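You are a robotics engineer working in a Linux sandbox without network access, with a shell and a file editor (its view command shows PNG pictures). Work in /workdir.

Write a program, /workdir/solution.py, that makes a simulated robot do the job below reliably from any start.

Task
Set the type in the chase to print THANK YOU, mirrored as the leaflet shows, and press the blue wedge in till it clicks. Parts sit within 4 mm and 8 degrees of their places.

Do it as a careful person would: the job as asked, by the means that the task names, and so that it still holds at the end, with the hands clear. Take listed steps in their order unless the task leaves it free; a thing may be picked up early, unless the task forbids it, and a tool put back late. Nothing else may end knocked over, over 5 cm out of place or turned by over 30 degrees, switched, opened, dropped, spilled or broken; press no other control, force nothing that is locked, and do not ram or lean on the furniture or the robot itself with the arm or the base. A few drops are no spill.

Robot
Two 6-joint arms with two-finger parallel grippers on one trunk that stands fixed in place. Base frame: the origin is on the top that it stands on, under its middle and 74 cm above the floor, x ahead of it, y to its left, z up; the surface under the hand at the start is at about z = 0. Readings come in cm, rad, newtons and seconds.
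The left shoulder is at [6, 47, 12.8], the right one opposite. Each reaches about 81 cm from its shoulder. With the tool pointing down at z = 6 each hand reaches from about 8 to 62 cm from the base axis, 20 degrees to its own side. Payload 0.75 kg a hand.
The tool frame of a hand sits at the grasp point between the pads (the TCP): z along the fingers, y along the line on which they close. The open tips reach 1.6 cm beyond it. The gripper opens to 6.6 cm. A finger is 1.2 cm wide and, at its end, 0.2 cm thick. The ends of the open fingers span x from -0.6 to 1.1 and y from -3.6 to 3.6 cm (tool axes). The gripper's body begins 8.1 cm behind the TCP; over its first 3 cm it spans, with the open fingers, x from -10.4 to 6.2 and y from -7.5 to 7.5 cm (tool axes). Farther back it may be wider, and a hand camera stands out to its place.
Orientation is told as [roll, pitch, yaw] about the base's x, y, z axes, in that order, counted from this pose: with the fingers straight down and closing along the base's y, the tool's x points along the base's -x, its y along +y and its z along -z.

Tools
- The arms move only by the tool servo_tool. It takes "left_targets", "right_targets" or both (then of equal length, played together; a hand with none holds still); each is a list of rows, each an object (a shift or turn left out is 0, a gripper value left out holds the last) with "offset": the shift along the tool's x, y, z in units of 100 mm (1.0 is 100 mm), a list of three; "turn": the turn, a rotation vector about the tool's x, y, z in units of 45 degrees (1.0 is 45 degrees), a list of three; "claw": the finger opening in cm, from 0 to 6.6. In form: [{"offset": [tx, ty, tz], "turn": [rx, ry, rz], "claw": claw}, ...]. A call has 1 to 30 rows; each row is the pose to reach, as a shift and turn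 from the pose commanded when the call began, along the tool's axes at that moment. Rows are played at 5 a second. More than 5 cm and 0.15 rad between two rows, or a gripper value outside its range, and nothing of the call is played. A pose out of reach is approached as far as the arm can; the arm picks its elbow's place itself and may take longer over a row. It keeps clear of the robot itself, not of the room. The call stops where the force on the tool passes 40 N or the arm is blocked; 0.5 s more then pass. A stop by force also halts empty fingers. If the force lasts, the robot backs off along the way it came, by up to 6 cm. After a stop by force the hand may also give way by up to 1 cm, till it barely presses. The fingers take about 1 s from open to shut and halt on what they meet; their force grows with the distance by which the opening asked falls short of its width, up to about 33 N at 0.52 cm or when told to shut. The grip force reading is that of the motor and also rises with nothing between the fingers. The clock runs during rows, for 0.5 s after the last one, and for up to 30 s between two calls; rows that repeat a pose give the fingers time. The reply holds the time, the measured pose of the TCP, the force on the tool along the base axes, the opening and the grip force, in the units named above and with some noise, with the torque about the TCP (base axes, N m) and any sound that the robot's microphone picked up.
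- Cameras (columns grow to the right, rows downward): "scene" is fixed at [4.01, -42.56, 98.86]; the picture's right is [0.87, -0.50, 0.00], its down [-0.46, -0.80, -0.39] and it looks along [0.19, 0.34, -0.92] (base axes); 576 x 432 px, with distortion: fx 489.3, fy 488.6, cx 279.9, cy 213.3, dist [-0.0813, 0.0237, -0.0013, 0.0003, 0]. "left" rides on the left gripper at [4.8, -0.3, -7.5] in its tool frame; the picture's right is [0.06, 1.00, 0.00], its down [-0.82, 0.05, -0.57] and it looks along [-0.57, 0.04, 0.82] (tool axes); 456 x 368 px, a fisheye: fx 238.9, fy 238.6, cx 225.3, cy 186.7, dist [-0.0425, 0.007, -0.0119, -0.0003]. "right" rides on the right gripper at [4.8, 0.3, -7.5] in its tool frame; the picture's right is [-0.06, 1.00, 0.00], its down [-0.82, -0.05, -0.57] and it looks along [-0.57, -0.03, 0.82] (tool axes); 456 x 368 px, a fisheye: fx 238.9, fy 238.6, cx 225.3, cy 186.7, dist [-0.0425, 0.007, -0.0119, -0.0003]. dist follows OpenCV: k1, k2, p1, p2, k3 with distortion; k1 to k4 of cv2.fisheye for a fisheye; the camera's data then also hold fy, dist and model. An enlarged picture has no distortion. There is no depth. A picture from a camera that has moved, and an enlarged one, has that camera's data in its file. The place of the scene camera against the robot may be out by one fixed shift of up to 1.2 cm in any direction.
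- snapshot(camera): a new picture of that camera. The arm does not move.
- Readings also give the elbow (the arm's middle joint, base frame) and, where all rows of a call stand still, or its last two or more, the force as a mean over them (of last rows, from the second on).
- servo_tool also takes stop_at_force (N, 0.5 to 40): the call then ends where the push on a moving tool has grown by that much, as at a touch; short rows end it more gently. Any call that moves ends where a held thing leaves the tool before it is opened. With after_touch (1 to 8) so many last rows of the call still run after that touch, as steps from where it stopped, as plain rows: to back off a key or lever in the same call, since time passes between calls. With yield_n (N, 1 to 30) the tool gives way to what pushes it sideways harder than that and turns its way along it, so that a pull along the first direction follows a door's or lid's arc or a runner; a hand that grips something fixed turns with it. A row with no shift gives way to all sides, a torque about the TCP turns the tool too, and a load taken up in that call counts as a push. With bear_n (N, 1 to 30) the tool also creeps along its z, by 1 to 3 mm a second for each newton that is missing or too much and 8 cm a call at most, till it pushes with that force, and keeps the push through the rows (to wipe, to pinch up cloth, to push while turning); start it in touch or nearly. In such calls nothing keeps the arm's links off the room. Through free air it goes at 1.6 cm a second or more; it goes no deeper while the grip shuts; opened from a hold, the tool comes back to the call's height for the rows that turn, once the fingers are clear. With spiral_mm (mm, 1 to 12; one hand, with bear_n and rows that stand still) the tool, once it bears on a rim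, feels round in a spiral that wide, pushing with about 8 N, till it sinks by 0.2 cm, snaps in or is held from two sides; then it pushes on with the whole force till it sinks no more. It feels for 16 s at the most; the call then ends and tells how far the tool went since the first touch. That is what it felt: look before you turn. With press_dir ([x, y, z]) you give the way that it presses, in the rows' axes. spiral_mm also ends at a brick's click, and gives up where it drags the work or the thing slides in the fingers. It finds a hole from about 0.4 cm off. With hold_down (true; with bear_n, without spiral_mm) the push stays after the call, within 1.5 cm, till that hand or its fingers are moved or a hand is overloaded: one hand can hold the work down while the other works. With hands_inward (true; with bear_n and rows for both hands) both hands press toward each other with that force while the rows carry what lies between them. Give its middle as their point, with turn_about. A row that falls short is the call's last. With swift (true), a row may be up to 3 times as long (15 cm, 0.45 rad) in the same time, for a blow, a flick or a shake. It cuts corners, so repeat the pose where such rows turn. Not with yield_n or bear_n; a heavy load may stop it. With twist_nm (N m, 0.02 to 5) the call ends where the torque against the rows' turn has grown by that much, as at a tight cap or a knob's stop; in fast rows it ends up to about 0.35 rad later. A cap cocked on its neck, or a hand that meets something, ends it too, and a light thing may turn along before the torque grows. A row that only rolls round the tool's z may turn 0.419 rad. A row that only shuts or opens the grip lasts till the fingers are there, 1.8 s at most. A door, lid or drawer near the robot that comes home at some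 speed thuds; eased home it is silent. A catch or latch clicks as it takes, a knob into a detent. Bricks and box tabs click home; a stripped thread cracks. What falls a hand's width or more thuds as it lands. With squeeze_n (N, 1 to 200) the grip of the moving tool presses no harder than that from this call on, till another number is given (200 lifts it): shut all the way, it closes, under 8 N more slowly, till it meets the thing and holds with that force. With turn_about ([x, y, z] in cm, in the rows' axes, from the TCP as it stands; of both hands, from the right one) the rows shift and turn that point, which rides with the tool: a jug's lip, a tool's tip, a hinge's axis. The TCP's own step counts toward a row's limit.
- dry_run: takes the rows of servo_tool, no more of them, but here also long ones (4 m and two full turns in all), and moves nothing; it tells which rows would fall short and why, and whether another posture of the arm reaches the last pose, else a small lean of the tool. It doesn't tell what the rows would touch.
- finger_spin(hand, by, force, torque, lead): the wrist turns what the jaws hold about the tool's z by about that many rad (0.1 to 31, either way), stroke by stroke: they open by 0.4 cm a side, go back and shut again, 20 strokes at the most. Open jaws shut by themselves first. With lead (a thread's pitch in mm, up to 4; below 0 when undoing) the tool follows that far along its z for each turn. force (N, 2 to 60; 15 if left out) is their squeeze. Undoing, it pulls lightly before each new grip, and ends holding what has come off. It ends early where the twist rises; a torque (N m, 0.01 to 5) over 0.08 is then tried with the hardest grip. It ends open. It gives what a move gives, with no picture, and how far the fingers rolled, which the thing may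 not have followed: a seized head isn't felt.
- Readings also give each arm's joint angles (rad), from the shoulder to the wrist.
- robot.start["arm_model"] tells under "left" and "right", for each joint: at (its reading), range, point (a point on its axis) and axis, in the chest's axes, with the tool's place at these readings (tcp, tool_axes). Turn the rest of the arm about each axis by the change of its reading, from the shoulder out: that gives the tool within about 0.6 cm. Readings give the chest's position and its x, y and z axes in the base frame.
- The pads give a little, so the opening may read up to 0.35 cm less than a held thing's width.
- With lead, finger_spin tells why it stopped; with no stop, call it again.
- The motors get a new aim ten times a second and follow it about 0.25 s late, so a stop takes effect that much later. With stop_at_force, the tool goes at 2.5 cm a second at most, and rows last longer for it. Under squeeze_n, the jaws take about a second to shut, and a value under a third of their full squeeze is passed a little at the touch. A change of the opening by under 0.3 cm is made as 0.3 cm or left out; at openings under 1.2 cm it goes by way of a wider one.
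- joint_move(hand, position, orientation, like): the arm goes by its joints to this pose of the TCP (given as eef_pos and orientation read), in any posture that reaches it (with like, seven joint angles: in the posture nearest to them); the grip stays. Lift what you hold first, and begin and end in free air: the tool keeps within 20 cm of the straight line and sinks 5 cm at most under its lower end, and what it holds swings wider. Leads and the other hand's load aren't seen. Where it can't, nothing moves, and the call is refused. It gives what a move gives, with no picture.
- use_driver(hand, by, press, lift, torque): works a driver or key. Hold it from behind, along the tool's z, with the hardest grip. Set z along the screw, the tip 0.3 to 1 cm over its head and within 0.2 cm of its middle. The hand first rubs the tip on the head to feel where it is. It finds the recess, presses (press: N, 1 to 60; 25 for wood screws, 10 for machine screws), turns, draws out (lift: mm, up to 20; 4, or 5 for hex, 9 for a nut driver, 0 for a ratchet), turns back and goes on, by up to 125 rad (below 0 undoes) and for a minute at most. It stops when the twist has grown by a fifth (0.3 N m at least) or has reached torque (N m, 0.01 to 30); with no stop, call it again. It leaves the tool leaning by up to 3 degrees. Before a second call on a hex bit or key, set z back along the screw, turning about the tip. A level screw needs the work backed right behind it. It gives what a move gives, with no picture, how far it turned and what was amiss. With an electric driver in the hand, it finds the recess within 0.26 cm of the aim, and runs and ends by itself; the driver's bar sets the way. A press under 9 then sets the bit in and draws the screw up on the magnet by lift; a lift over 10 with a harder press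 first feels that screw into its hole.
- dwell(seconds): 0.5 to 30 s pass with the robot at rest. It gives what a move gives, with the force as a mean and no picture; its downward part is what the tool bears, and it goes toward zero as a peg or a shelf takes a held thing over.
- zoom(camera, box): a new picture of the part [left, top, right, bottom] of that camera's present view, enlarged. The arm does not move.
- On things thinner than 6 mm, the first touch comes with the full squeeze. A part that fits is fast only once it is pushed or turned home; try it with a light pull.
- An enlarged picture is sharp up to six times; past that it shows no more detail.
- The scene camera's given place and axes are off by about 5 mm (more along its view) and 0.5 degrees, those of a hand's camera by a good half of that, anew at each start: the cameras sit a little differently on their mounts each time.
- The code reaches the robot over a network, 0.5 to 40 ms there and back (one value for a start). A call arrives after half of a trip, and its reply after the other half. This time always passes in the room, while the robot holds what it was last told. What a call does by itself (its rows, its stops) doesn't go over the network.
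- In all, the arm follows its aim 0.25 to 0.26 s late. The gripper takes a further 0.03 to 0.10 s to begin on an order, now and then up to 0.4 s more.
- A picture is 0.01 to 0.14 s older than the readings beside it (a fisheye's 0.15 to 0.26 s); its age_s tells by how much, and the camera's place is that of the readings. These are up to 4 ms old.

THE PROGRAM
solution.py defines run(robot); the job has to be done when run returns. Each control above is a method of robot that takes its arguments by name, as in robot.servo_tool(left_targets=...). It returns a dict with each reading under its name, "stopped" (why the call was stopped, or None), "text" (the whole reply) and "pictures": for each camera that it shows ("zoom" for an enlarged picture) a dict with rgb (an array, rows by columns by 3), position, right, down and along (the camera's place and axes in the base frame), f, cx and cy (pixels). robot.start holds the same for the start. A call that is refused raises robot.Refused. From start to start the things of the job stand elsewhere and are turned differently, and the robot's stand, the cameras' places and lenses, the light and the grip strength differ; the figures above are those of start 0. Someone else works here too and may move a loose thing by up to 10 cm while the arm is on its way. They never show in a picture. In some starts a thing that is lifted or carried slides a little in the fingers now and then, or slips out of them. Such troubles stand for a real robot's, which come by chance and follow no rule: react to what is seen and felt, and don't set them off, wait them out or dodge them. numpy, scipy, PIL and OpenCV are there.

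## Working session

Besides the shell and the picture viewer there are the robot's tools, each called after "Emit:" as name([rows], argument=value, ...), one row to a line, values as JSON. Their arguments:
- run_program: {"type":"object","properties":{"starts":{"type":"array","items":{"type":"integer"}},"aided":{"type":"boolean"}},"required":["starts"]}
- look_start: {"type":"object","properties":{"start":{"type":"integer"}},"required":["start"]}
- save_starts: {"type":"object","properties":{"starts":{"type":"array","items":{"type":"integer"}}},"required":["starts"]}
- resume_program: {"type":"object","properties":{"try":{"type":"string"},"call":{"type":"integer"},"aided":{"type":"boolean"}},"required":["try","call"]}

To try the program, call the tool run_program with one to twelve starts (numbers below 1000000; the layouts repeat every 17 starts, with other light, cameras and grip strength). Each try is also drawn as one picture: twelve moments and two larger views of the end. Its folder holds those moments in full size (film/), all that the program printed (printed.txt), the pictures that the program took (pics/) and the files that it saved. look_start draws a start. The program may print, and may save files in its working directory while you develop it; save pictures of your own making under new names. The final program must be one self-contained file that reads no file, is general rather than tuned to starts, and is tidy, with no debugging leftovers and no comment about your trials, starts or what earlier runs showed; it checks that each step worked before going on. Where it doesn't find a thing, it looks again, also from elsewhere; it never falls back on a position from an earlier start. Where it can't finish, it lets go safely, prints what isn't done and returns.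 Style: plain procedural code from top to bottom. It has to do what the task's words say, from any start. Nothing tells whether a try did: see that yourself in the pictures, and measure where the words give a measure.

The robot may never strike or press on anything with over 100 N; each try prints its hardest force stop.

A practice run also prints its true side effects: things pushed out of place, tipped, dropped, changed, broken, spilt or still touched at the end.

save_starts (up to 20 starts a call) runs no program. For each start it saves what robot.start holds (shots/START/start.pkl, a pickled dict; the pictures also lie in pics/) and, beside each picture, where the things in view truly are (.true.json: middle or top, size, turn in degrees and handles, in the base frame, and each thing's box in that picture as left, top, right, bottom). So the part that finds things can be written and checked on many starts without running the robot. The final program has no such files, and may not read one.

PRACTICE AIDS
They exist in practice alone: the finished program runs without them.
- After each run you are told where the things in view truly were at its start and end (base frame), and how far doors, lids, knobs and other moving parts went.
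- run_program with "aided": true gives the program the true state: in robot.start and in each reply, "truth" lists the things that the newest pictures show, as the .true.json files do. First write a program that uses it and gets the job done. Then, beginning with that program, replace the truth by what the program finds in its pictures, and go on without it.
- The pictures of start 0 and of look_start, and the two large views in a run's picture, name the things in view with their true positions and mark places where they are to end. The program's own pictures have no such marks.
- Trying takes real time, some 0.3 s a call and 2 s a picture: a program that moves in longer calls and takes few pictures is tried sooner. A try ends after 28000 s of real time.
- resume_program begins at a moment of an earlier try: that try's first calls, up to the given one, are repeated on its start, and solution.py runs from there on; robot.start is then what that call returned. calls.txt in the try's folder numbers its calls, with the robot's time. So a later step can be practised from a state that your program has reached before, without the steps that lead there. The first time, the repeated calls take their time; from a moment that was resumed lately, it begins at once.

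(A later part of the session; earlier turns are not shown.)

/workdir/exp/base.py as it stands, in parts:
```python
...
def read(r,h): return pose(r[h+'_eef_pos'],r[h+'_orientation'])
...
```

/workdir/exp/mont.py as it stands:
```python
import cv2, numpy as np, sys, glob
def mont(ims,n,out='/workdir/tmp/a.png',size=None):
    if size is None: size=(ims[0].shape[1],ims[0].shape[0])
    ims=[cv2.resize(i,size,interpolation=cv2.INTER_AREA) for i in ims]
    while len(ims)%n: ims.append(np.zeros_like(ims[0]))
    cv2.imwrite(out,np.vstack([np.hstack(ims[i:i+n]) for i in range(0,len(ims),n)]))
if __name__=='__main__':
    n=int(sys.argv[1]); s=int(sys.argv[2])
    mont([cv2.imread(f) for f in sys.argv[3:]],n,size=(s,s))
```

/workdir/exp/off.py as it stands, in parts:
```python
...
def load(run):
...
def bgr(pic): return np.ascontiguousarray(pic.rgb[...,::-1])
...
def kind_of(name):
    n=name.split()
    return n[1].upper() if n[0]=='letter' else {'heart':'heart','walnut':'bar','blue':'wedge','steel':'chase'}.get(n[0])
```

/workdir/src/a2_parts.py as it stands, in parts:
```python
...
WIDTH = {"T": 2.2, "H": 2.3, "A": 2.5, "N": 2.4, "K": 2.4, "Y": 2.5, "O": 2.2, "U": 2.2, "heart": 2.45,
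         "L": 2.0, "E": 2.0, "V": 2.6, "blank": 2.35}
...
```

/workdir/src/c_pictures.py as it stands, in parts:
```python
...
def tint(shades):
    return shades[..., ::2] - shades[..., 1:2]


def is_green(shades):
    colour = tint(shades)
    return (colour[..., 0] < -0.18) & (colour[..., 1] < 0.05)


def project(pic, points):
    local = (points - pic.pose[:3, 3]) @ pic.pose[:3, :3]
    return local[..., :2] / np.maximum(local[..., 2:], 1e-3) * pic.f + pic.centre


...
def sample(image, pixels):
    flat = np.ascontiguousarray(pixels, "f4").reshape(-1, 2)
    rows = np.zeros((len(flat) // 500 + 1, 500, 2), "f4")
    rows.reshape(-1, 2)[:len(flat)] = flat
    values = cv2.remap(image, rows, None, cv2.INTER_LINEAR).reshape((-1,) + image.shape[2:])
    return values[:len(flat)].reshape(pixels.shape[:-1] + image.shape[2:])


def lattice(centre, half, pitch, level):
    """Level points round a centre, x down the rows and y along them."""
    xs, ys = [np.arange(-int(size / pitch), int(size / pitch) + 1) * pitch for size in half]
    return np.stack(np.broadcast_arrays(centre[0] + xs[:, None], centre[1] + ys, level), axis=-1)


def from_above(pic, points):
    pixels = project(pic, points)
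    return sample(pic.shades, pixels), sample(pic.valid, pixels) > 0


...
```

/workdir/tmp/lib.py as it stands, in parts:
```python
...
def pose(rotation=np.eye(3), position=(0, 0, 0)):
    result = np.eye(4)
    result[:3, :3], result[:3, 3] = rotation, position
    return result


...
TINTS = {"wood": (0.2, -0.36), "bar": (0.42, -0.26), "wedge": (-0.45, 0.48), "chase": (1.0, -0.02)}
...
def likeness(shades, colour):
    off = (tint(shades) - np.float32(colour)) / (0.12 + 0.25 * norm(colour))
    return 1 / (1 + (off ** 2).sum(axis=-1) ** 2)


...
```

Emit:
run_program(starts=[18,20,22,24,25,26,29,30,31,33], aided=true)

```text
start 18: the program ran to its end; ended at 201 s after 123 calls; force stops 0; side effects: none; picture: runs/011_start18/film.png
truly, at the start (base frame, cm): letter t type block middle [17.7, 11.0, 1.7], turned 58.0 degrees; letter h type block middle [20.0, -43.5, 2.0], turned 1.0 degrees; letter a type block middle [36.0, -47.6, 1.3], turned -36.0 degrees; letter n type block middle [18.8, -6.3, 2.0], turned 144.0 degrees; letter k type block middle [24.0, -32.7, 2.0], turned 48.0 degrees; heart type block middle [44.4, -42.9, 2.0], turned 62.0 degrees; letter y type block middle [18.9, 4.8, 2.0], turned -171.0 degrees; letter o type block middle [35.1, 6.7, 2.0], turned 127.0 degrees; letter u type block middle [35.9, 13.5, 2.0], turned 52.0 degrees; heart type block middle [27.0, 16.0, 2.0], turned 2.0 degrees; walnut spacing bar middle [37.7, -31.6, 1.6], turned -97.0 degrees; blue locking wedge middle [46.8, -26.9, 1.6], turned 75.0 degrees; steel chase middle [29.3, -13.0, 1.6], turned -90.0 degrees; type project board middle [32.5, -13.0, 0.4], turned -90.0 degrees; letter l type block middle [29.2, -26.5, 2.0], turned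 -176.0 degrees; letter v type block middle [23.0, 0.5, 2.0], turned -86.0 degrees
truly, at the end (base frame, cm): letter t type block middle [17.7, 11.0, 1.7], turned 58.0 degrees; letter h type block middle [20.0, -43.5, 2.0], turned 1.0 degrees; letter a type block middle [36.0, -47.6, 1.3], turned -36.0 degrees; letter n type block middle [18.8, -6.3, 2.0], turned 144.0 degrees; letter k type block middle [24.0, -32.7, 2.0], turned 48.0 degrees; heart type block middle [44.4, -42.9, 2.0], turned 62.0 degrees; letter y type block middle [18.9, 4.8, 2.0], turned -171.0 degrees; letter o type block middle [35.1, 6.7, 2.0], turned 127.0 degrees; letter u type block middle [35.9, 13.5, 2.0], turned 52.0 degrees; heart type block middle [27.0, 16.0, 2.0], turned 2.0 degrees; walnut spacing bar middle [37.7, -31.6, 1.6], turned -97.0 degrees; blue locking wedge middle [46.8, -26.9, 1.6], turned 75.0 degrees; letter e type block middle [23.0, -38.9, 2.0], turned 1.0 degrees; letter l type block middle [29.2, -26.5, 2.0], turned -176.0 degrees; steel chase middle [29.3, -13.0, 1.6], turned -90.0 degrees; type project board middle [32.5, -13.0, 0.4], turned -90.0 degrees
real time 200 cpu 7

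start 20: the program ran to its end; ended at 200 s after 122 calls; force stops 0; side effects: none; picture: runs/011_start20/film.png
truly, at the start (base frame, cm): letter t type block middle [35.5, 10.2, 2.0], turned 104.0 degrees; letter h type block middle [15.6, -36.9, 1.1], turned -100.0 degrees; letter a type block middle [16.8, -23.1, 1.6], turned -35.0 degrees; letter n type block middle [27.0, 23.3, 2.0], turned 154.0 degrees; letter k type block middle [42.6, -32.9, 2.0], turned -102.0 degrees; heart type block middle [17.9, -17.8, 1.8], turned 53.0 degrees; letter y type block middle [17.2, 17.4, 1.6], turned -50.0 degrees; letter o type block middle [17.1, 23.5, 1.2], turned 166.0 degrees; letter u type block middle [38.2, 18.8, 2.0], turned -20.0 degrees; heart type block middle [18.6, -12.6, 2.0], turned -25.0 degrees; walnut spacing bar middle [36.5, -28.0, 1.6], turned -88.0 degrees; blue locking wedge middle [40.6, -10.0, 1.6], turned -105.0 degrees; steel chase middle [29.3, -8.0, 1.6], turned -90.0 degrees; type project board middle [32.5, -8.0, 0.4], turned -90.0 degrees; letter l type block middle [29.2, -21.5, 2.0], turned -176.0 degrees; letter v type block middle [23.0, 5.5, 2.0], turned -86.0 degrees
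truly, at the end (base frame, cm): letter t type block middle [35.5, 10.2, 2.0], turned 104.0 degrees; letter h type block middle [15.6, -36.9, 1.1], turned -100.0 degrees; letter a type block middle [16.8, -23.1, 1.6], turned -35.0 degrees; letter n type block middle [27.0, 23.3, 2.0], turned 154.0 degrees; letter k type block middle [42.6, -32.9, 2.0], turned -102.0 degrees; heart type block middle [17.9, -17.8, 1.8], turned 53.0 degrees; letter y type block middle [17.2, 17.4, 1.6], turned -50.0 degrees; letter o type block middle [17.1, 23.5, 1.2], turned 166.0 degrees; letter u type block middle [38.2, 18.8, 2.0], turned -20.0 degrees; heart type block middle [18.6, -12.6, 2.0], turned -25.0 degrees; walnut spacing bar middle [36.5, -28.0, 1.6], turned -88.0 degrees; blue locking wedge middle [40.6, -10.0, 1.6], turned -105.0 degrees; letter e type block middle [23.0, -33.9, 2.0], turned 1.0 degrees; letter l type block middle [29.2, -21.5, 2.0], turned -176.0 degrees; steel chase middle [29.3, -8.0, 1.6], turned -90.0 degrees; type project board middle [32.5, -8.0, 0.4], turned -90.0 degrees
real time 200 cpu 7

start 22: the program ran to its end; ended at 192 s after 121 calls; force stops 0; side effects: none; picture: runs/011_start22/film.png
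truly, at the start (base frame, cm): letter t type block middle [25.1, 13.4, 2.0], turned 133.0 degrees; letter h type block middle [37.5, -52.8, 1.1], turned -51.0 degrees; letter a type block middle [42.0, -47.0, 2.0], turned 135.0 degrees; letter n type block middle [16.1, 7.7, 1.2], turned 88.0 degrees; letter k type block middle [23.0, -31.5, 2.0], turned -88.0 degrees; heart type block middle [21.9, -37.0, 2.0], turned -43.0 degrees; letter y type block middle [33.8, 13.4, 2.0], turned -19.0 degrees; letter o type block middle [25.1, 6.5, 2.0], turned -34.0 degrees; letter u type block middle [20.0, -20.7, 2.0], turned 170.0 degrees; heart type block middle [24.5, 0.2, 2.0], turned -107.0 degrees; walnut spacing bar middle [36.5, -38.0, 1.6], turned -88.0 degrees; blue locking wedge middle [43.9, -36.3, 1.6], turned 87.0 degrees; letter v type block middle [23.0, -4.5, 2.0], turned -86.0 degrees; steel chase middle [29.3, -18.0, 1.6], turned -90.0 degrees; type project board middle [32.5, -18.0, 0.4], turned -90.0 degrees; type setting leaflet middle [60.7, -14.8, 13.3], turned -89.0 degrees
truly, at the end (base frame, cm): letter t type block middle [25.1, 13.4, 2.0], turned 133.0 degrees; letter h type block middle [37.5, -52.8, 1.1], turned -51.0 degrees; letter a type block middle [42.0, -47.0, 2.0], turned 135.0 degrees; letter n type block middle [16.1, 7.7, 1.2], turned 88.0 degrees; letter k type block middle [23.0, -31.5, 2.0], turned -88.0 degrees; heart type block middle [21.9, -37.0, 2.0], turned -43.0 degrees; letter y type block middle [33.8, 13.4, 2.0], turned -19.0 degrees; letter o type block middle [25.1, 6.5, 2.0], turned -34.0 degrees; letter u type block middle [20.0, -20.7, 2.0], turned 170.0 degrees; heart type block middle [24.5, 0.2, 2.0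], turned -107.0 degrees; walnut spacing bar middle [36.5, -38.0, 1.6], turned -88.0 degrees; blue locking wedge middle [43.9, -36.3, 1.6], turned 87.0 degrees; letter e type block middle [23.0, -43.9, 2.0], turned 1.0 degrees; letter l type block middle [29.2, -31.5, 2.0], turned -176.0 degrees; steel chase middle [29.3, -18.0, 1.6], turned -90.0 degrees; type project board middle [32.5, -18.0, 0.4], turned -90.0 degrees
real time 208 cpu 7

start 24: the program ran to its end; ended at 200 s after 123 calls; force stops 0; side effects: none; picture: runs/011_start24/film.png
truly, at the start (base frame, cm): letter t type block middle [17.1, 14.4, 1.5], turned 78.0 degrees; letter h type block middle [18.6, -26.9, 2.0], turned -165.0 degrees; letter a type block middle [33.7, -49.2, 2.0], turned -134.0 degrees; letter n type block middle [15.3, -8.8, 1.2], turned -158.0 degrees; letter k type block middle [28.5, -46.4, 2.0], turned -101.0 degrees; heart type block middle [42.9, -42.2, 2.0], turned 67.0 degrees; letter y type block middle [38.3, 12.2, 2.0], turned 28.0 degrees; letter o type block middle [31.7, 13.3, 2.0], turned 103.0 degrees; letter u type block middle [30.4, 3.9, 2.0], turned 127.0 degrees; heart type block middle [24.9, 11.9, 2.0], turned 65.0 degrees; walnut spacing bar middle [36.5, -38.0, 1.6], turned -88.0 degrees; blue locking wedge middle [41.3, -25.8, 1.6], turned -96.0 degrees; steel chase middle [29.3, -18.0, 1.6], turned -90.0 degrees; type project board middle [32.5, -18.0, 0.4], turned -90.0 degrees; letter v type block middle [23.0, -4.5, 2.0], turned -86.0 degrees; letter l type block middle [29.2, -31.5, 2.0], turned -176.0 degrees
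truly, at the end (base frame, cm): letter t type block middle [17.1, 14.4, 1.5], turned 78.0 degrees; letter h type block middle [18.6, -26.9, 2.0], turned -165.0 degrees; letter a type block middle [33.7, -49.2, 2.0], turned -134.0 degrees; letter n type block middle [15.3, -8.8, 1.2], turned -158.0 degrees; letter k type block middle [28.5, -46.4, 2.0], turned -101.0 degrees; heart type block middle [42.9, -42.2, 2.0], turned 67.0 degrees; letter y type block middle [38.3, 12.2, 2.0], turned 28.0 degrees; letter o type block middle [31.7, 13.3, 2.0], turned 103.0 degrees; letter u type block middle [30.4, 3.9, 2.0], turned 127.0 degrees; heart type block middle [24.9, 11.9, 2.0], turned 65.0 degrees; walnut spacing bar middle [36.5, -38.0, 1.6], turned -88.0 degrees; blue locking wedge middle [41.3, -25.8, 1.6], turned -96.0 degrees; letter e type block middle [23.0, -43.9, 2.0], turned 1.0 degrees; letter l type block middle [29.2, -31.5, 2.0], turned -176.0 degrees; steel chase middle [29.3, -18.0, 1.6], turned -90.0 degrees; type project board middle [32.5, -18.0, 0.4], turned -90.0 degrees
real time 205 cpu 7

start 25: the program ran to its end; ended at 203 s after 123 calls; force stops 0; side effects: none; picture: runs/011_start25/film.png
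truly, at the start (base frame, cm): letter t type block middle [31.2, -2.2, 2.0], turned 175.0 degrees; letter h type block middle [37.0, -42.1, 2.0], turned 148.0 degrees; letter a type block middle [27.1, -46.3, 1.6], turned 8.0 degrees; letter n type block middle [29.1, 10.4, 2.0], turned 45.0 degrees; letter k type block middle [20.8, -28.9, 2.0], turned 172.0 degrees; heart type block middle [29.1, -37.1, 2.0], turned 21.0 degrees; letter y type block middle [28.7, 3.5, 2.0], turned -164.0 degrees; letter o type block middle [34.0, 5.2, 2.0], turned 168.0 degrees; letter u type block middle [24.5, 21.8, 1.1], turned 104.0 degrees; heart type block middle [39.4, 14.1, 2.0], turned -15.0 degrees; walnut spacing bar middle [41.0, -32.6, 1.6], turned 152.0 degrees; blue locking wedge middle [43.2, -18.0, 1.6], turned 94.0 degrees; steel chase middle [29.3, -13.0, 1.6], turned -90.0 degrees; letter v type block middle [23.0, 0.5, 2.0], turned -86.0 degrees; type project board middle [32.5, -13.0, 0.4], turned -90.0 degrees; letter l type block middle [29.2, -26.5, 2.0], turned -176.0 degrees
truly, at the end (base frame, cm): letter t type block middle [31.2, -2.2, 2.0], turned 175.0 degrees; letter h type block middle [37.0, -42.1, 2.0], turned 148.0 degrees; letter a type block middle [27.1, -46.3, 1.6], turned 8.0 degrees; letter n type block middle [29.1, 10.4, 2.0], turned 45.0 degrees; letter k type block middle [20.8, -28.9, 2.0], turned 172.0 degrees; heart type block middle [29.1, -37.1, 2.0], turned 21.0 degrees; letter y type block middle [28.7, 3.5, 2.0], turned -164.0 degrees; letter o type block middle [34.0, 5.2, 2.0], turned 168.0 degrees; letter u type block middle [24.5, 21.8, 1.1], turned 104.0 degrees; heart type block middle [39.4, 14.1, 2.0], turned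 -15.0 degrees; walnut spacing bar middle [41.0, -32.6, 1.6], turned 152.0 degrees; blue locking wedge middle [43.2, -18.0, 1.6], turned 94.0 degrees; letter e type block middle [23.0, -38.9, 2.0], turned 1.0 degrees; letter l type block middle [29.2, -26.5, 2.0], turned -176.0 degrees; steel chase middle [29.3, -13.0, 1.6], turned -90.0 degrees; type project board middle [32.5, -13.0, 0.4], turned -90.0 degrees
real time 210 cpu 7

start 26: the program ran to its end; ended at 195 s after 122 calls; force stops 0; side effects: none; picture: runs/011_start26/film.png
truly, at the start (base frame, cm): letter t type block middle [40.0, 17.3, 2.0], turned -69.0 degrees; letter h type block middle [39.5, -39.0, 2.0], turned -137.0 degrees; letter a type block middle [47.5, -36.9, 1.7], turned -100.0 degrees; letter n type block middle [16.7, 7.8, 1.2], turned 12.0 degrees; letter k type block middle [30.7, 8.7, 2.0], turned 54.0 degrees; heart type block middle [17.3, -37.3, 1.6], turned -79.0 degrees; letter y type block middle [20.0, 23.3, 2.0], turned -75.0 degrees; letter o type block middle [26.1, 22.4, 2.0], turned -80.0 degrees; letter u type block middle [32.7, 21.3, 2.0], turned -73.0 degrees; heart type block middle [35.9, 4.7, 2.0], turned 162.0 degrees; walnut spacing bar middle [48.3, -22.1, 0.8], turned 85.0 degrees; blue locking wedge middle [38.0, -21.7, 1.6], turned 135.0 degrees; steel chase middle [29.3, -8.0, 1.6], turned -90.0 degrees; type project board middle [32.5, -8.0, 0.4], turned -90.0 degrees; letter l type block middle [29.2, -21.5, 2.0], turned -176.0 degrees; letter v type block middle [23.0, 5.5, 2.0], turned -86.0 degrees
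truly, at the end (base frame, cm): letter t type block middle [40.0, 17.3, 2.0], turned -69.0 degrees; letter h type block middle [39.5, -39.0, 2.0], turned -137.0 degrees; letter a type block middle [47.5, -36.9, 1.7], turned -100.0 degrees; letter n type block middle [16.7, 7.8, 1.2], turned 12.0 degrees; letter k type block middle [30.7, 8.7, 2.0], turned 54.0 degrees; heart type block middle [17.3, -37.3, 1.6], turned -79.0 degrees; letter y type block middle [20.0, 23.3, 2.0], turned -75.0 degrees; letter o type block middle [26.1, 22.4, 2.0], turned -80.0 degrees; letter u type block middle [32.7, 21.3, 2.0], turned -73.0 degrees; heart type block middle [35.9, 4.7, 2.0], turned 162.0 degrees; walnut spacing bar middle [48.3, -22.1, 0.8], turned 85.0 degrees; blue locking wedge middle [38.0, -21.7, 1.6], turned 135.0 degrees; letter e type block middle [23.0, -33.9, 2.0], turned 1.0 degrees; letter l type block middle [29.2, -21.5, 2.0], turned -176.0 degrees; steel chase middle [29.3, -8.0, 1.6], turned -90.0 degrees; type project board middle [32.5, -8.0, 0.4], turned -90.0 degrees
real time 217 cpu 7

start 29: the program ran to its end; ended at 194 s after 122 calls; force stops 0; side effects: none; picture: runs/011_start29/film.png
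truly, at the start (base frame, cm): letter t type block middle [16.4, -20.5, 1.1], turned 162.0 degrees; letter h type block middle [35.0, -51.6, 1.6], turned -44.0 degrees; letter a type block middle [28.7, -50.9, 1.7], turned 143.0 degrees; letter n type block middle [17.3, 4.9, 1.6], turned 144.0 degrees; letter k type block middle [20.2, -29.9, 2.0], turned 49.0 degrees; heart type block middle [49.3, -41.0, 1.2], turned -64.0 degrees; letter y type block middle [37.0, 12.7, 2.0], turned 100.0 degrees; letter o type block middle [29.1, 13.6, 2.0], turned 4.0 degrees; letter u type block middle [22.5, 2.5, 2.0], turned -77.0 degrees; heart type block middle [36.1, 6.1, 2.0], turned 79.0 degrees; walnut spacing bar middle [36.5, -38.0, 1.6], turned -88.0 degrees; blue locking wedge middle [42.3, -38.0, 2.4], turned -92.0 degrees; steel chase middle [29.3, -18.0, 1.6], turned -90.0 degrees; letter l type block middle [29.2, -31.5, 2.0], turned -176.0 degrees; type project board middle [32.5, -18.0, 0.4], turned -90.0 degrees; letter v type block middle [23.0, -4.5, 2.0], turned -86.0 degrees
truly, at the end (base frame, cm): letter t type block middle [16.4, -20.5, 1.1], turned 162.0 degrees; letter h type block middle [35.0, -51.6, 1.6], turned -44.0 degrees; letter a type block middle [28.7, -50.9, 1.7], turned 143.0 degrees; letter n type block middle [17.3, 4.9, 1.6], turned 144.0 degrees; letter k type block middle [20.2, -29.9, 2.0], turned 49.0 degrees; heart type block middle [49.3, -41.0, 1.2], turned -64.0 degrees; letter y type block middle [37.0, 12.7, 2.0], turned 100.0 degrees; letter o type block middle [29.1, 13.6, 2.0], turned 4.0 degrees; letter u type block middle [22.5, 2.5, 2.0], turned -77.0 degrees; heart type block middle [36.1, 6.1, 2.0], turned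 79.0 degrees; walnut spacing bar middle [36.5, -38.0, 1.6], turned -88.0 degrees; blue locking wedge middle [42.3, -38.0, 2.4], turned -92.0 degrees; letter e type block middle [23.0, -43.9, 2.0], turned 1.0 degrees; letter l type block middle [29.2, -31.5, 2.0], turned -176.0 degrees; steel chase middle [29.3, -18.0, 1.6], turned -90.0 degrees; type project board middle [32.5, -18.0, 0.4], turned -90.0 degrees
real time 213 cpu 7

start 30: the program ran to its end; ended at 190 s after 120 calls; force stops 0; side effects: none; picture: runs/011_start30/film.png
truly, at the start (base frame, cm): letter t type block middle [36.4, 13.6, 2.0], turned -99.0 degrees; letter h type block middle [27.2, -42.2, 2.0], turned 79.0 degrees; letter a type block middle [35.0, -41.7, 2.0], turned 49.0 degrees; letter n type block middle [19.0, 15.4, 1.6], turned -168.0 degrees; letter k type block middle [17.1, -14.6, 1.6], turned -58.0 degrees; heart type block middle [31.6, -52.2, 1.2], turned -103.0 degrees; letter y type block middle [19.0, 2.7, 2.0], turned -139.0 degrees; letter o type block middle [35.4, 8.6, 2.0], turned 135.0 degrees; letter u type block middle [29.5, -7.5, 2.0], turned 14.0 degrees; heart type block middle [15.7, 8.2, 1.2], turned 105.0 degrees; walnut spacing bar middle [43.9, -25.0, 1.6], turned 134.0 degrees; blue locking wedge middle [43.3, -37.7, 1.6], turned -80.0 degrees; letter v type block middle [23.0, -4.5, 2.0], turned -86.0 degrees; steel chase middle [29.3, -18.0, 1.6], turned -90.0 degrees; type project board middle [32.5, -18.0, 0.4], turned -90.0 degrees; type setting leaflet middle [60.1, -21.9, 13.3], turned -90.0 degrees
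truly, at the end (base frame, cm): letter t type block middle [36.4, 13.6, 2.0], turned -99.0 degrees; letter h type block middle [27.2, -42.2, 2.0], turned 79.0 degrees; letter a type block middle [35.0, -41.7, 2.0], turned 49.0 degrees; letter n type block middle [19.0, 15.4, 1.6], turned -168.0 degrees; letter k type block middle [17.1, -14.6, 1.6], turned -58.0 degrees; heart type block middle [31.6, -52.2, 1.2], turned -103.0 degrees; letter y type block middle [19.0, 2.7, 2.0], turned -139.0 degrees; letter o type block middle [35.4, 8.6, 2.0], turned 135.0 degrees; letter u type block middle [29.5, -7.5, 2.0], turned 14.0 degrees; heart type block middle [15.7, 8.2, 1.2], turned 105.0 degrees; walnut spacing bar middle [43.9, -25.0, 1.6], turned 134.0 degrees; blue locking wedge middle [43.3, -37.7, 1.6], turned -80.0 degrees; letter e type block middle [23.0, -43.9, 2.0], turned 1.0 degrees; letter l type block middle [29.2, -31.5, 2.0], turned -176.0 degrees; steel chase middle [29.3, -18.0, 1.6], turned -90.0 degrees; type project board middle [32.5, -18.0, 0.4], turned -90.0 degrees
real time 198 cpu 7

start 31: the program ran to its end; ended at 189 s after 120 calls; force stops 0; side effects: none; picture: runs/011_start31/film.png
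truly, at the start (base frame, cm): letter t type block middle [35.9, 26.9, 2.0], turned -38.0 degrees; letter h type block middle [33.3, -32.3, 1.5], turned 175.0 degrees; letter a type block middle [14.2, 6.0, 2.0], turned -141.0 degrees; letter n type block middle [31.0, 13.1, 2.0], turned -115.0 degrees; letter k type block middle [25.2, -24.1, 2.0], turned 2.0 degrees; heart type block middle [14.7, -7.4, 2.0], turned 94.0 degrees; letter y type block middle [20.0, 26.7, 2.0], turned -122.0 degrees; letter o type block middle [19.7, 33.0, 2.0], turned 139.0 degrees; letter u type block middle [12.4, -3.2, 1.2], turned 2.0 degrees; heart type block middle [30.7, 35.6, 1.5], turned -6.0 degrees; walnut spacing bar middle [31.5, -18.0, 1.6], turned -88.0 degrees; blue locking wedge middle [37.7, -11.4, 1.6], turned 69.0 degrees; letter e type block middle [18.0, -23.9, 2.0], turned 1.0 degrees; letter v type block middle [18.0, 15.5, 2.0], turned -86.0 degrees; letter l type block middle [24.2, -11.5, 2.0], turned -176.0 degrees
truly, at the end (base frame, cm): letter t type block middle [35.9, 26.9, 2.0], turned -38.0 degrees; letter h type block middle [33.3, -32.3, 1.5], turned 175.0 degrees; letter a type block middle [14.2, 6.0, 2.0], turned -141.0 degrees; letter n type block middle [31.0, 13.1, 2.0], turned -115.0 degrees; letter k type block middle [25.2, -24.1, 2.0], turned 2.0 degrees; heart type block middle [14.7, -7.4, 2.0], turned 94.0 degrees; letter y type block middle [20.0, 26.7, 2.0], turned -122.0 degrees; letter o type block middle [19.7, 33.0, 2.0], turned 139.0 degrees; letter u type block middle [12.4, -3.2, 1.2], turned 2.0 degrees; heart type block middle [30.7, 35.6, 1.5], turned -6.0 degrees; walnut spacing bar middle [31.5, -18.0, 1.6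], turned -88.0 degrees; blue locking wedge middle [37.7, -11.4, 1.6], turned 69.0 degrees; letter e type block middle [18.0, -23.9, 2.0], turned 1.0 degrees; letter l type block middle [24.2, -11.5, 2.0], turned -176.0 degrees; steel chase middle [24.3, 2.0, 1.6], turned -90.0 degrees; type project board middle [27.5, 2.0, 0.4], turned -90.0 degrees
real time 196 cpu 7

start 33: the program ran to its end; ended at 196 s after 122 calls; force stops 0; side effects: none; picture: runs/011_start33/film.png
truly, at the start (base frame, cm): letter t type block middle [28.1, 7.8, 2.0], turned 120.0 degrees; letter h type block middle [19.8, -7.3, 2.0], turned -162.0 degrees; letter a type block middle [18.9, -26.2, 2.0], turned 170.0 degrees; letter n type block middle [16.1, -14.3, 1.2], turned -111.0 degrees; letter k type block middle [17.5, -32.4, 1.7], turned 113.0 degrees; heart type block middle [37.9, -38.3, 2.0], turned 118.0 degrees; letter y type block middle [19.5, 18.1, 2.0], turned 35.0 degrees; letter o type block middle [34.1, 23.4, 2.0], turned 75.0 degrees; letter u type block middle [35.6, 9.6, 2.0], turned 95.0 degrees; heart type block middle [41.7, 15.5, 2.0], turned -107.0 degrees; walnut spacing bar middle [42.8, -28.5, 1.6], turned -96.0 degrees; blue locking wedge middle [42.0, -15.1, 1.6], turned 93.0 degrees; steel chase middle [29.3, -8.0, 1.6], turned -90.0 degrees; type project board middle [32.5, -8.0, 0.4], turned -90.0 degrees; letter l type block middle [29.2, -21.5, 2.0], turned -176.0 degrees; letter v type block middle [23.0, 5.5, 2.0], turned -86.0 degrees
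truly, at the end (base frame, cm): letter t type block middle [28.1, 7.8, 2.0], turned 120.0 degrees; letter h type block middle [19.8, -7.3, 2.0], turned -162.0 degrees; letter a type block middle [18.9, -26.2, 2.0], turned 170.0 degrees; letter n type block middle [16.1, -14.3, 1.2], turned -111.0 degrees; letter k type block middle [17.5, -32.4, 1.7], turned 113.0 degrees; heart type block middle [37.9, -38.3, 2.0], turned 118.0 degrees; letter y type block middle [19.5, 18.1, 2.0], turned 35.0 degrees; letter o type block middle [34.1, 23.4, 2.0], turned 75.0 degrees; letter u type block middle [35.6, 9.6, 2.0], turned 95.0 degrees; heart type block middle [41.7, 15.5, 2.0], turned -107.0 degrees; walnut spacing bar middle [42.8, -28.5, 1.6], turned -96.0 degrees; blue locking wedge middle [42.0, -15.1, 1.6], turned 93.0 degrees; letter e type block middle [23.0, -33.9, 2.0], turned 1.0 degrees; letter l type block middle [29.2, -21.5, 2.0], turned -176.0 degrees; steel chase middle [29.3, -8.0, 1.6], turned -90.0 degrees; type project board middle [32.5, -8.0, 0.4], turned -90.0 degrees
real time 215 cpu 7
```

```bash
cd /workdir; export OMP_NUM_THREADS=1 OPENBLAS_NUM_THREADS=1; cat runs/011_*/log.txt | cut -c1-190 | grep -v "errors" | head -30; grep -h errors runs/011_*/log.txt | sed 's/errors.*cast/cast/' | tr '\n' ';'
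cat >> exp/off.py <<'EOF'
def truth_of(L,job):
    """true things in the job's world frame"""
    T={}
    for t in list(L['start'].get('truth',[]))+list(getattr(job,'truth',None) or []): T[(t['name'],tuple(t['centre']))]=t
    T=list(T.values()); m=[t for t in T if 'board' in t['name']][0]
    off=np.r_[job.mat.pose[:2,3]-m['centre'][:2],0]
    out=[SimpleNamespace(kind=kind_of(t['name']),c=np.array(t['centre'])+off,yaw=t['yaw'],tilt=t['tilt']) for t in T if kind_of(t['name'])]
    for k,d,y in (('V',(-9.5,13.5),-86),('L',(-3.3,-13.5),-176),('E',(-9.5,-25.9),1)):
        if not any(t.kind==k for t in out): out.append(SimpleNamespace(kind=k,c=np.r_[job.mat.pose[:2,3]+d,2],yaw=y,tilt=0))
    return out
SURV=['010_start0','010_start4']+['011_start%d'%i for i in (18,20,22,24,25,26,29,30,31,33)]
EOF
cat > tmp/t.py <<'EOF'
exec(open('/workdir/exp/off.py').read())
ims=[]
for r in SURV[:12]:
    L,job,pics=load(r); pics=[p for p in pics[1:]]
    pts=lattice(job.mat.pose[:2,3],(24,42),0.15,2.3)
    tot=np.zeros(pts.shape[:2],'f4'); wt=tot+1e-3; best=tot.copy(); img=np.zeros(pts.shape,'u1')
    for p in pics:
        sh,v=from_above(p,pts)
        d=pts-p.pose[:3,3]; steep=(-d[...,2]/norm(d,axis=2)).astype('f4')
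        v=cv2.erode(v.astype('u1'),np.ones((3,3))).astype('f4')
        gx,gy=cv2.Sobel(sh,-1,1,0)/4,cv2.Sobel(sh,-1,0,1)/4
        m=(gx**2+gy**2).mean(2); s=v/(m+.12**2)
        B=lambda a:cv2.GaussianBlur(a,(0,0),1.0/.15)
        xx,yy,xy=[B(a.mean(2)*s) for a in (gx*gx,gy*gy,gx*gy)]
        c=(xx+yy)/2-np.hypot((xx-yy)/2,xy)
        wood=B(likeness(sh,TINTS['wood'])*v)
        w=np.clip(B(v)*5-4,0,1)*np.clip(steep-.7,0,1)
        tot+=w*c*np.minimum(1,wood/.35); wt+=w
        k=w>best; best[k]=w[k]; img[k]=sample(p.rgb,project(p,pts))[k][:,::-1]
    S=tot/wt
    pk=np.argwhere((S==cv2.dilate(S,np.ones((17,17))))&(S>.02))
    T=[t for t in truth_of(L,job) if t.kind in WIDTH]
    P=pts[pk[:,0],pk[:,1]]; V=S[pk[:,0],pk[:,1]]; used=set(); o=[]
    for t in T:
        d=norm(P[:,:2]-t.c[:2],axis=1); i=d.argmin(); used.add(i); o.append('%s%s:%.1f/%.0f'%(t.kind[0],'*' if t.tilt>60 else '',d[i],V[i]*100))
    print(r[4:],' '.join(o),'| false',sorted([int(V[i]*100) for i in range(len(V)) if i not in used])[::-1])
    for (a,b),v in zip(pk,V): cv2.circle(img,(int(b),int(a)),12,(0,0,255),1)
    ims.append(np.ascontiguousarray(img[::-1,::-1]))
mont(ims[:9],3)
EOF
python3 tmp/t.py
```

```text
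[11|c4|p1] mat [ 33.  -13.5]
[10|c4|p1] mat [34. -9.]
[10|c4|p1] mat [ 32.5 -18.5]
[10|c4|p1] mat [ 34. -18.]
[11|c4|p1] mat [ 32.5 -14. ]
[9|c4|p1] mat [32.5 -8.5]
[10|c4|p1] mat [ 33.  -16.5]
[10|c4|p1] mat [ 38. -22.]
[7|c4|p1] mat [28.  3.]
[10|c4|p1] mat [31.5 -9. ]
[64|c18|p10] left 9 of 9 cast [0.12 0.01] offset [0. 0.];[158|c43|p25] right 9 of 9 cast [0.13 0.03] offset [0. 0.];[66|c18|p10] left 9 of 9 cast [0.07 0.04] offset [2. 0.];[155|c42|p25] right 9 of 9 cast [0.08 0.05] offset [ 2. -2.];[65|c18|p10] left 9 of 9 cast [ 0.13 -0.02] offset [0. 0.];[139|c38|p22] right 9 of 9 cast [0.12 0.02] offset [0. 0.];[74|c20|p10] left 9 of 9 cast [0.09 0.02] offset [2. 0.];[148|c40|p22] right 9 of 9 cast [0.13 0.01] offset [2. 0.];[66|c18|p10] left 9 of 9 cast [0.14 0.01] offset [ 0. -2.];[160|c43|p25] right 9 of 9 cast [0.12 0.02] offset [0. 0.];[62|c17|p10] left 9 of 9 cast [ 0.13 -0.  ] offset [0. 0.];[153|c42|p25] right 9 of 9 cast [ 0.14 -0.01] offset [0. 0.];[66|c19|p10] left 9 of 9 cast [0.15 0.  ] offset [0. 2.];[142|c39|p22] right 9 of 9 cast [ 0.15 -0.01] offset [0. 2.];[65|c18|p10] left 9 of 9 cast [0.12 0.01] offset [ 6. -4.];[138|c37|p22] right 9 of 9 cast [0.11 0.01] offset [ 6. -4.];[58|c17|p10] left 9 of 9 cast [0.11 0.02] offset [0. 2.];[164|c45|p28] right 9 of 9 cast [0.06 0.05] offset [2. 0.];[62|c17|p10] left 9 of 9 cast [ 0.13 -0.02] offset [-2. -2.];[155|c42|p25] right 9 of 9 cast [ 0.11 -0.01] offset [-2.  0.];start0 T:0.8/22 H:1.1/29 A:0.6/26 N:1.0/18 K:0.5/28 h*:1.3/15 Y:0.6/30 O:0.9/22 U:1.1/30 h:0.2/25 L:0.8/21 E:0.3/25 V:1.0/18 | false [36, 32, 27, 23, 22, 19, 19, 18, 14, 14, 11, 8, 7, 5, 4, 4, 4, 4, 4, 3, 3, 3, 3, 3, 3, 3, 2, 2, 2, 2, 2]
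start4 T:0.8/19 H:1.4/27 A:0.7/26 N:0.9/17 K:0.9/26 h*:1.7/19 Y:1.2/24 O:1.0/24 U:1.0/27 h:0.2/24 E:0.3/27 L:0.8/21 V:1.1/19 | false [35, 34, 32, 31, 23, 18, 16, 15, 12, 11, 11, 11, 9, 9, 8, 8, 7, 7, 7, 6, 6, 5, 5, 5, 5, 5, 4, 4, 4, 4, 4, 4, 4, 3, 3, 3, 3, 3, 3, 3, 3, 3, 3, 3, 3, 2, 2, 2, 2, 2]
start18 T:1.0/23 H:1.2/28 A*:1.5/15 N:1.2/22 K:0.7/23 h:0.4/26 Y:1.2/22 O:1.0/18 U:1.1/23 h:0.2/20 L:0.8/18 V:1.0/13 E:0.3/25 | false [31, 31, 27, 27, 23, 22, 19, 17, 15, 13, 13, 13, 9, 9, 7, 7, 6, 5, 5, 5, 5, 4, 4, 4, 4, 4, 3, 3, 3, 3, 3, 3, 2, 2, 2, 2, 2, 2, 2, 2, 2]
start20 T:0.8/19 H*:1.1/17 A:1.2/24 N:1.0/19 K:0.7/25 h:1.1/27 Y:1.0/26 O:1.1/28 U:1.0/28 h:1.3/27 L:0.8/20 V:1.0/19 E:0.3/26 | false [32, 28, 28, 27, 25, 23, 20, 18, 17, 17, 15, 15, 12, 12, 11, 10, 7, 5, 5, 5, 5, 5, 5, 5, 4, 4, 4, 4, 4, 4, 3, 3, 3, 3, 3, 3, 3, 3, 3, 3, 2, 2, 2, 2, 2, 2]
start22 T:0.9/20 H*:1.5/16 A:0.9/26 N*:1.6/14 K:0.9/20 h:0.4/20 Y:1.0/20 O:0.9/16 U:1.1/20 h:0.1/21 V:1.0/16 E:0.3/23 L:0.6/18 | false [31, 28, 25, 23, 20, 19, 18, 16, 15, 14, 13, 12, 12, 9, 8, 7, 6, 5, 5, 4, 4, 4, 4, 4, 4, 4, 4, 4, 4, 3, 3, 3, 3, 3, 3, 3, 2, 2, 2, 2, 2, 2, 2, 2, 2, 2]
start24 T:1.1/25 H:1.0/25 A:0.8/28 N*:1.3/15 K:0.7/24 h:0.5/24 Y:1.0/25 O:1.2/24 U:1.0/21 h:0.4/23 V:1.0/18 L:0.8/20 E:0.1/26 | false [32, 29, 28, 25, 24, 20, 18, 17, 14, 12, 11, 11, 9, 8, 7, 6, 5, 5, 5, 5, 5, 5, 4, 4, 4, 4, 4, 4, 4, 4, 3, 3, 3, 3, 3, 3, 3, 3, 2, 2, 2, 2, 2]
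start25 T:0.9/18 H:1.0/27 A:0.9/26 N:1.0/16 K:0.6/21 h:0.1/24 Y:0.8/19 O:0.9/17 U*:1.6/21 h:0.5/24 V:1.0/17 L:0.8/19 E:0.1/25 | false [34, 33, 33, 32, 25, 17, 17, 17, 12, 12, 10, 9, 9, 8, 7, 6, 6, 6, 5, 5, 4, 4, 4, 4, 4, 4, 4, 3, 3, 3, 3, 3, 3, 3, 3, 3, 2, 2, 2, 2, 2]
start26 T:1.4/26 H:1.0/26 A:0.5/29 N:1.0/18 K:0.8/22 h:1.3/25 Y:1.5/25 O:0.8/21 U:0.8/22 h:0.4/22 L:0.6/19 V:1.0/18 E:0.1/26 | false [33, 27, 26, 21, 20, 17, 15, 14, 13, 13, 8, 6, 6, 5, 5, 4, 4, 4, 4, 4, 4, 4, 4, 3, 3, 3, 3, 3, 3, 2, 2, 2, 2, 2, 2, 2, 2, 2]
start29 T*:1.7/13 H:1.6/25 A:0.6/28 N:1.1/24 K:1.2/26 h*:1.6/14 Y:0.9/25 O:0.6/23 U:1.0/18 h:0.6/23 L:0.8/20 V:1.0/20 E:0.3/24 | false [28, 22, 22, 21, 20, 19, 17, 16, 14, 13, 12, 11, 9, 9, 8, 7, 7, 5, 5, 5, 5, 4, 4, 4, 4, 4, 4, 3, 3, 3, 3, 3, 3, 3, 2, 2, 2, 2, 2]
start30 T:0.9/23 H:0.8/26 A:0.8/26 N:1.1/28 K:0.3/27 h*:1.3/16 Y:1.1/25 O:0.9/21 U:1.1/24 h*:1.5/18 V:1.0/19 E:0.1/27 L:0.8/19 | false [31, 30, 30, 30, 21, 19, 19, 18, 17, 16, 15, 10, 10, 10, 10, 10, 7, 6, 6, 5, 5, 5, 5, 5, 4, 4, 4, 4, 4, 4, 4, 3, 3, 3, 3, 3, 3, 3, 3, 2, 2, 2, 2, 2, 2]
start31 T:0.9/26 H*:0.6/16 A:1.1/27 N:0.8/18 K:0.9/24 h:1.1/23 Y:0.9/21 O:1.2/22 U:1.6/15 h:0.8/22 E:0.1/26 V:1.0/19 L:0.8/20 | false [32, 29, 29, 25, 19, 15, 12, 12, 10, 9, 7, 6, 6, 6, 6, 5, 5, 5, 4, 4, 4, 4, 4, 3, 3, 3, 3, 3, 3, 3, 3, 3, 3, 2, 2, 2]
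start33 T:0.8/17 H:0.7/23 A:1.0/23 N*:1.6/19 K:0.7/30 h:0.3/26 Y:1.3/23 O:0.9/24 U:1.0/20 h:0.6/26 L:0.8/20 V:1.0/18 E:0.3/26 | false [33, 28, 26, 24, 19, 12, 12, 12, 8, 7, 7, 7, 7, 6, 5, 5, 4, 4, 4, 4, 4, 4, 4, 4, 4, 3, 3, 3, 3, 3, 3, 3, 2, 2, 2, 2]
```

View /workdir/tmp/a.png

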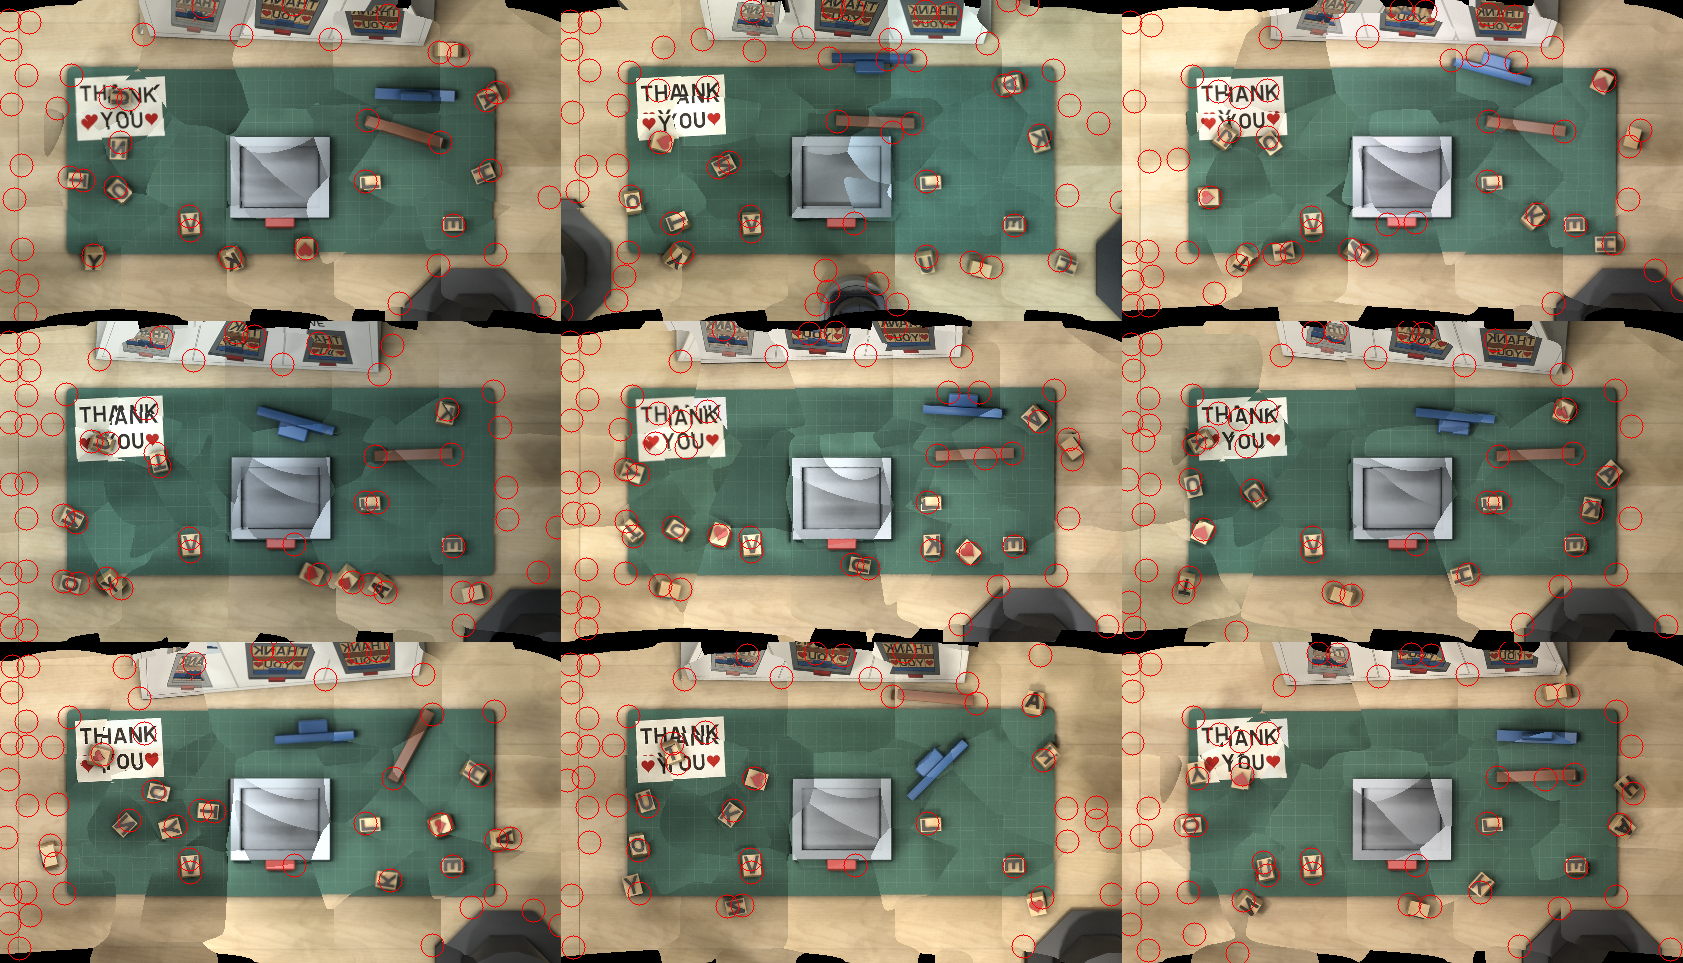

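```bash
cd /workdir; export OMP_NUM_THREADS=1 OPENBLAS_NUM_THREADS=1; cat > tmp/t.py <<'EOF'
exec(open('/workdir/exp/off.py').read())
ims=[]
for r in SURV[:12]:
    L,job,pics=load(r); p=pics[0]
    m=[t for t in L['start']['truth']+job.truth if 'board' in t['name']][0]['centre']
    sh,v=from_above(p,lattice(m,(12,30),.5,.8)); a=tint(sh)[v]
    sh,v=from_above(p,lattice((m[0]-18,m[1]),(2,20),.5,0)); b=tint(sh)[v]
    o='%s scene mat %s %s table %s |'%(r[4:],np.median(a,0),np.percentile(a[:,0],[15,60]),np.median(b,0))
    if r[-2:] in('30','29'):
        im=bgr(p); im[is_green(p.shades)]=(255,0,255); ims.append(im)
    T=truth_of(L,job)
    for k,sel,off in (('bar',lambda t:t.kind=='bar',(0,0,.8)),('wedge',lambda t:t.kind=='wedge',(0,0,.8)),('tab',lambda t:t.kind=='chase',(-6.1,0,.7)),('L',lambda t:t.kind=='L',(0.3,-.3,.9))):
        t=[t for t in T if sel(t)][0]; vals=[]
        for q in pics[1:]:
            sh,v=from_above(q,lattice(t.c[:2]+off[:2],(.2,.2),.1,t.c[2]+off[2]))
            if v.all(): vals.append(np.median(tint(sh).reshape(-1,2),0)+[.11,.015])
        vals=np.array(vals); o+=' %s %s±%.2f'%(k,np.median(vals,0),vals.std(0).max())
    print(o)
mont(ims,2,size=(480,480))
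EOF
python3 tmp/t.py
```

```text
start0 scene mat [-0.29 -0.15] [-0.3  -0.28] table [ 0.12 -0.23] | bar [ 0.31 -0.22]±0.08 wedge [-0.39  0.35]±0.07 tab [ 0.83 -0.08]±0.13 L [ 0.15 -0.29]±0.03
start4 scene mat [-0.33 -0.12] [-0.35 -0.31] table [ 0.03 -0.1 ] | bar [ 0.29 -0.18]±0.05 wedge [-0.42  0.37]±0.06 tab [ 0.77 -0.07]±0.14 L [ 0.15 -0.28]±0.03
start18 scene mat [-0.2  -0.11] [-0.33 -0.09] table [ 0.   -0.15] | bar [ 0.32 -0.22]±0.06 wedge [-0.42  0.34]±0.10 tab [ 0.82 -0.08]±0.15 L [ 0.11 -0.27]±0.03
start20 scene mat [-0.34 -0.12] [-0.36 -0.32] table [ 0.08 -0.22] | bar [ 0.32 -0.23]±0.05 wedge [-0.34  0.33]±0.10 tab [ 0.8  -0.08]±0.13 L [ 0.15 -0.29]±0.02
start22 scene mat [-0.31 -0.14] [-0.33 -0.27] table [ 0.11 -0.24] | bar [ 0.3  -0.21]±0.09 wedge [-0.4   0.36]±0.05 tab [ 0.78 -0.07]±0.15 L [ 0.14 -0.27]±0.03
start24 scene mat [-0.26 -0.13] [-0.32 -0.05] table [ 0.09 -0.19] | bar [ 0.31 -0.22]±0.05 wedge [-0.38  0.35]±0.09 tab [ 0.81 -0.08]±0.13 L [ 0.15 -0.28]±0.04
start25 scene mat [-0.28 -0.14] [-0.3  -0.26] table [ 0.13 -0.25] | bar [ 0.31 -0.22]±0.04 wedge [-0.39  0.35]±0.09 tab [ 0.83 -0.08]±0.14 L [ 0.14 -0.29]±0.03
start26 scene mat [-0.29 -0.15] [-0.31 -0.28] table [ 0.12 -0.24] | bar [ 0.35 -0.28]±0.05 wedge [-0.37  0.35]±0.07 tab [ 0.65 -0.05]±0.13 L [ 0.15 -0.28]±0.03
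start29 scene mat [-0.29 -0.11] [-0.32 -0.09] table [ 0.04 -0.08] | bar [ 0.32 -0.22]±0.05 wedge [-0.41  0.35]±0.07 tab [ 0.85 -0.08]±0.15 L [ 0.14 -0.28]±0.03
start30 scene mat [-0.05 -0.1 ] [-0.3  -0.01] table [ 0.13 -0.18] | bar [ 0.32 -0.22]±0.07 wedge [-0.38  0.36]±0.08 tab [ 0.86 -0.09]±0.14 L [ 0.15 -0.28]±0.03
start31 scene mat [-0.08 -0.12] [-0.32 -0.04] table [ 0.11 -0.21] | bar [ 0.33 -0.24]±0.05 wedge [-0.41  0.36]±0.07 tab [ 0.69 -0.06]±0.13 L [ 0.15 -0.28]±0.03
start33 scene mat [-0.3  -0.15] [-0.32 -0.29] table [ 0.11 -0.23] | bar [ 0.33 -0.25]±0.05 wedge [-0.41  0.36]±0.14 tab [ 0.7  -0.06]±0.11 L [ 0.15 -0.28]±0.03
```

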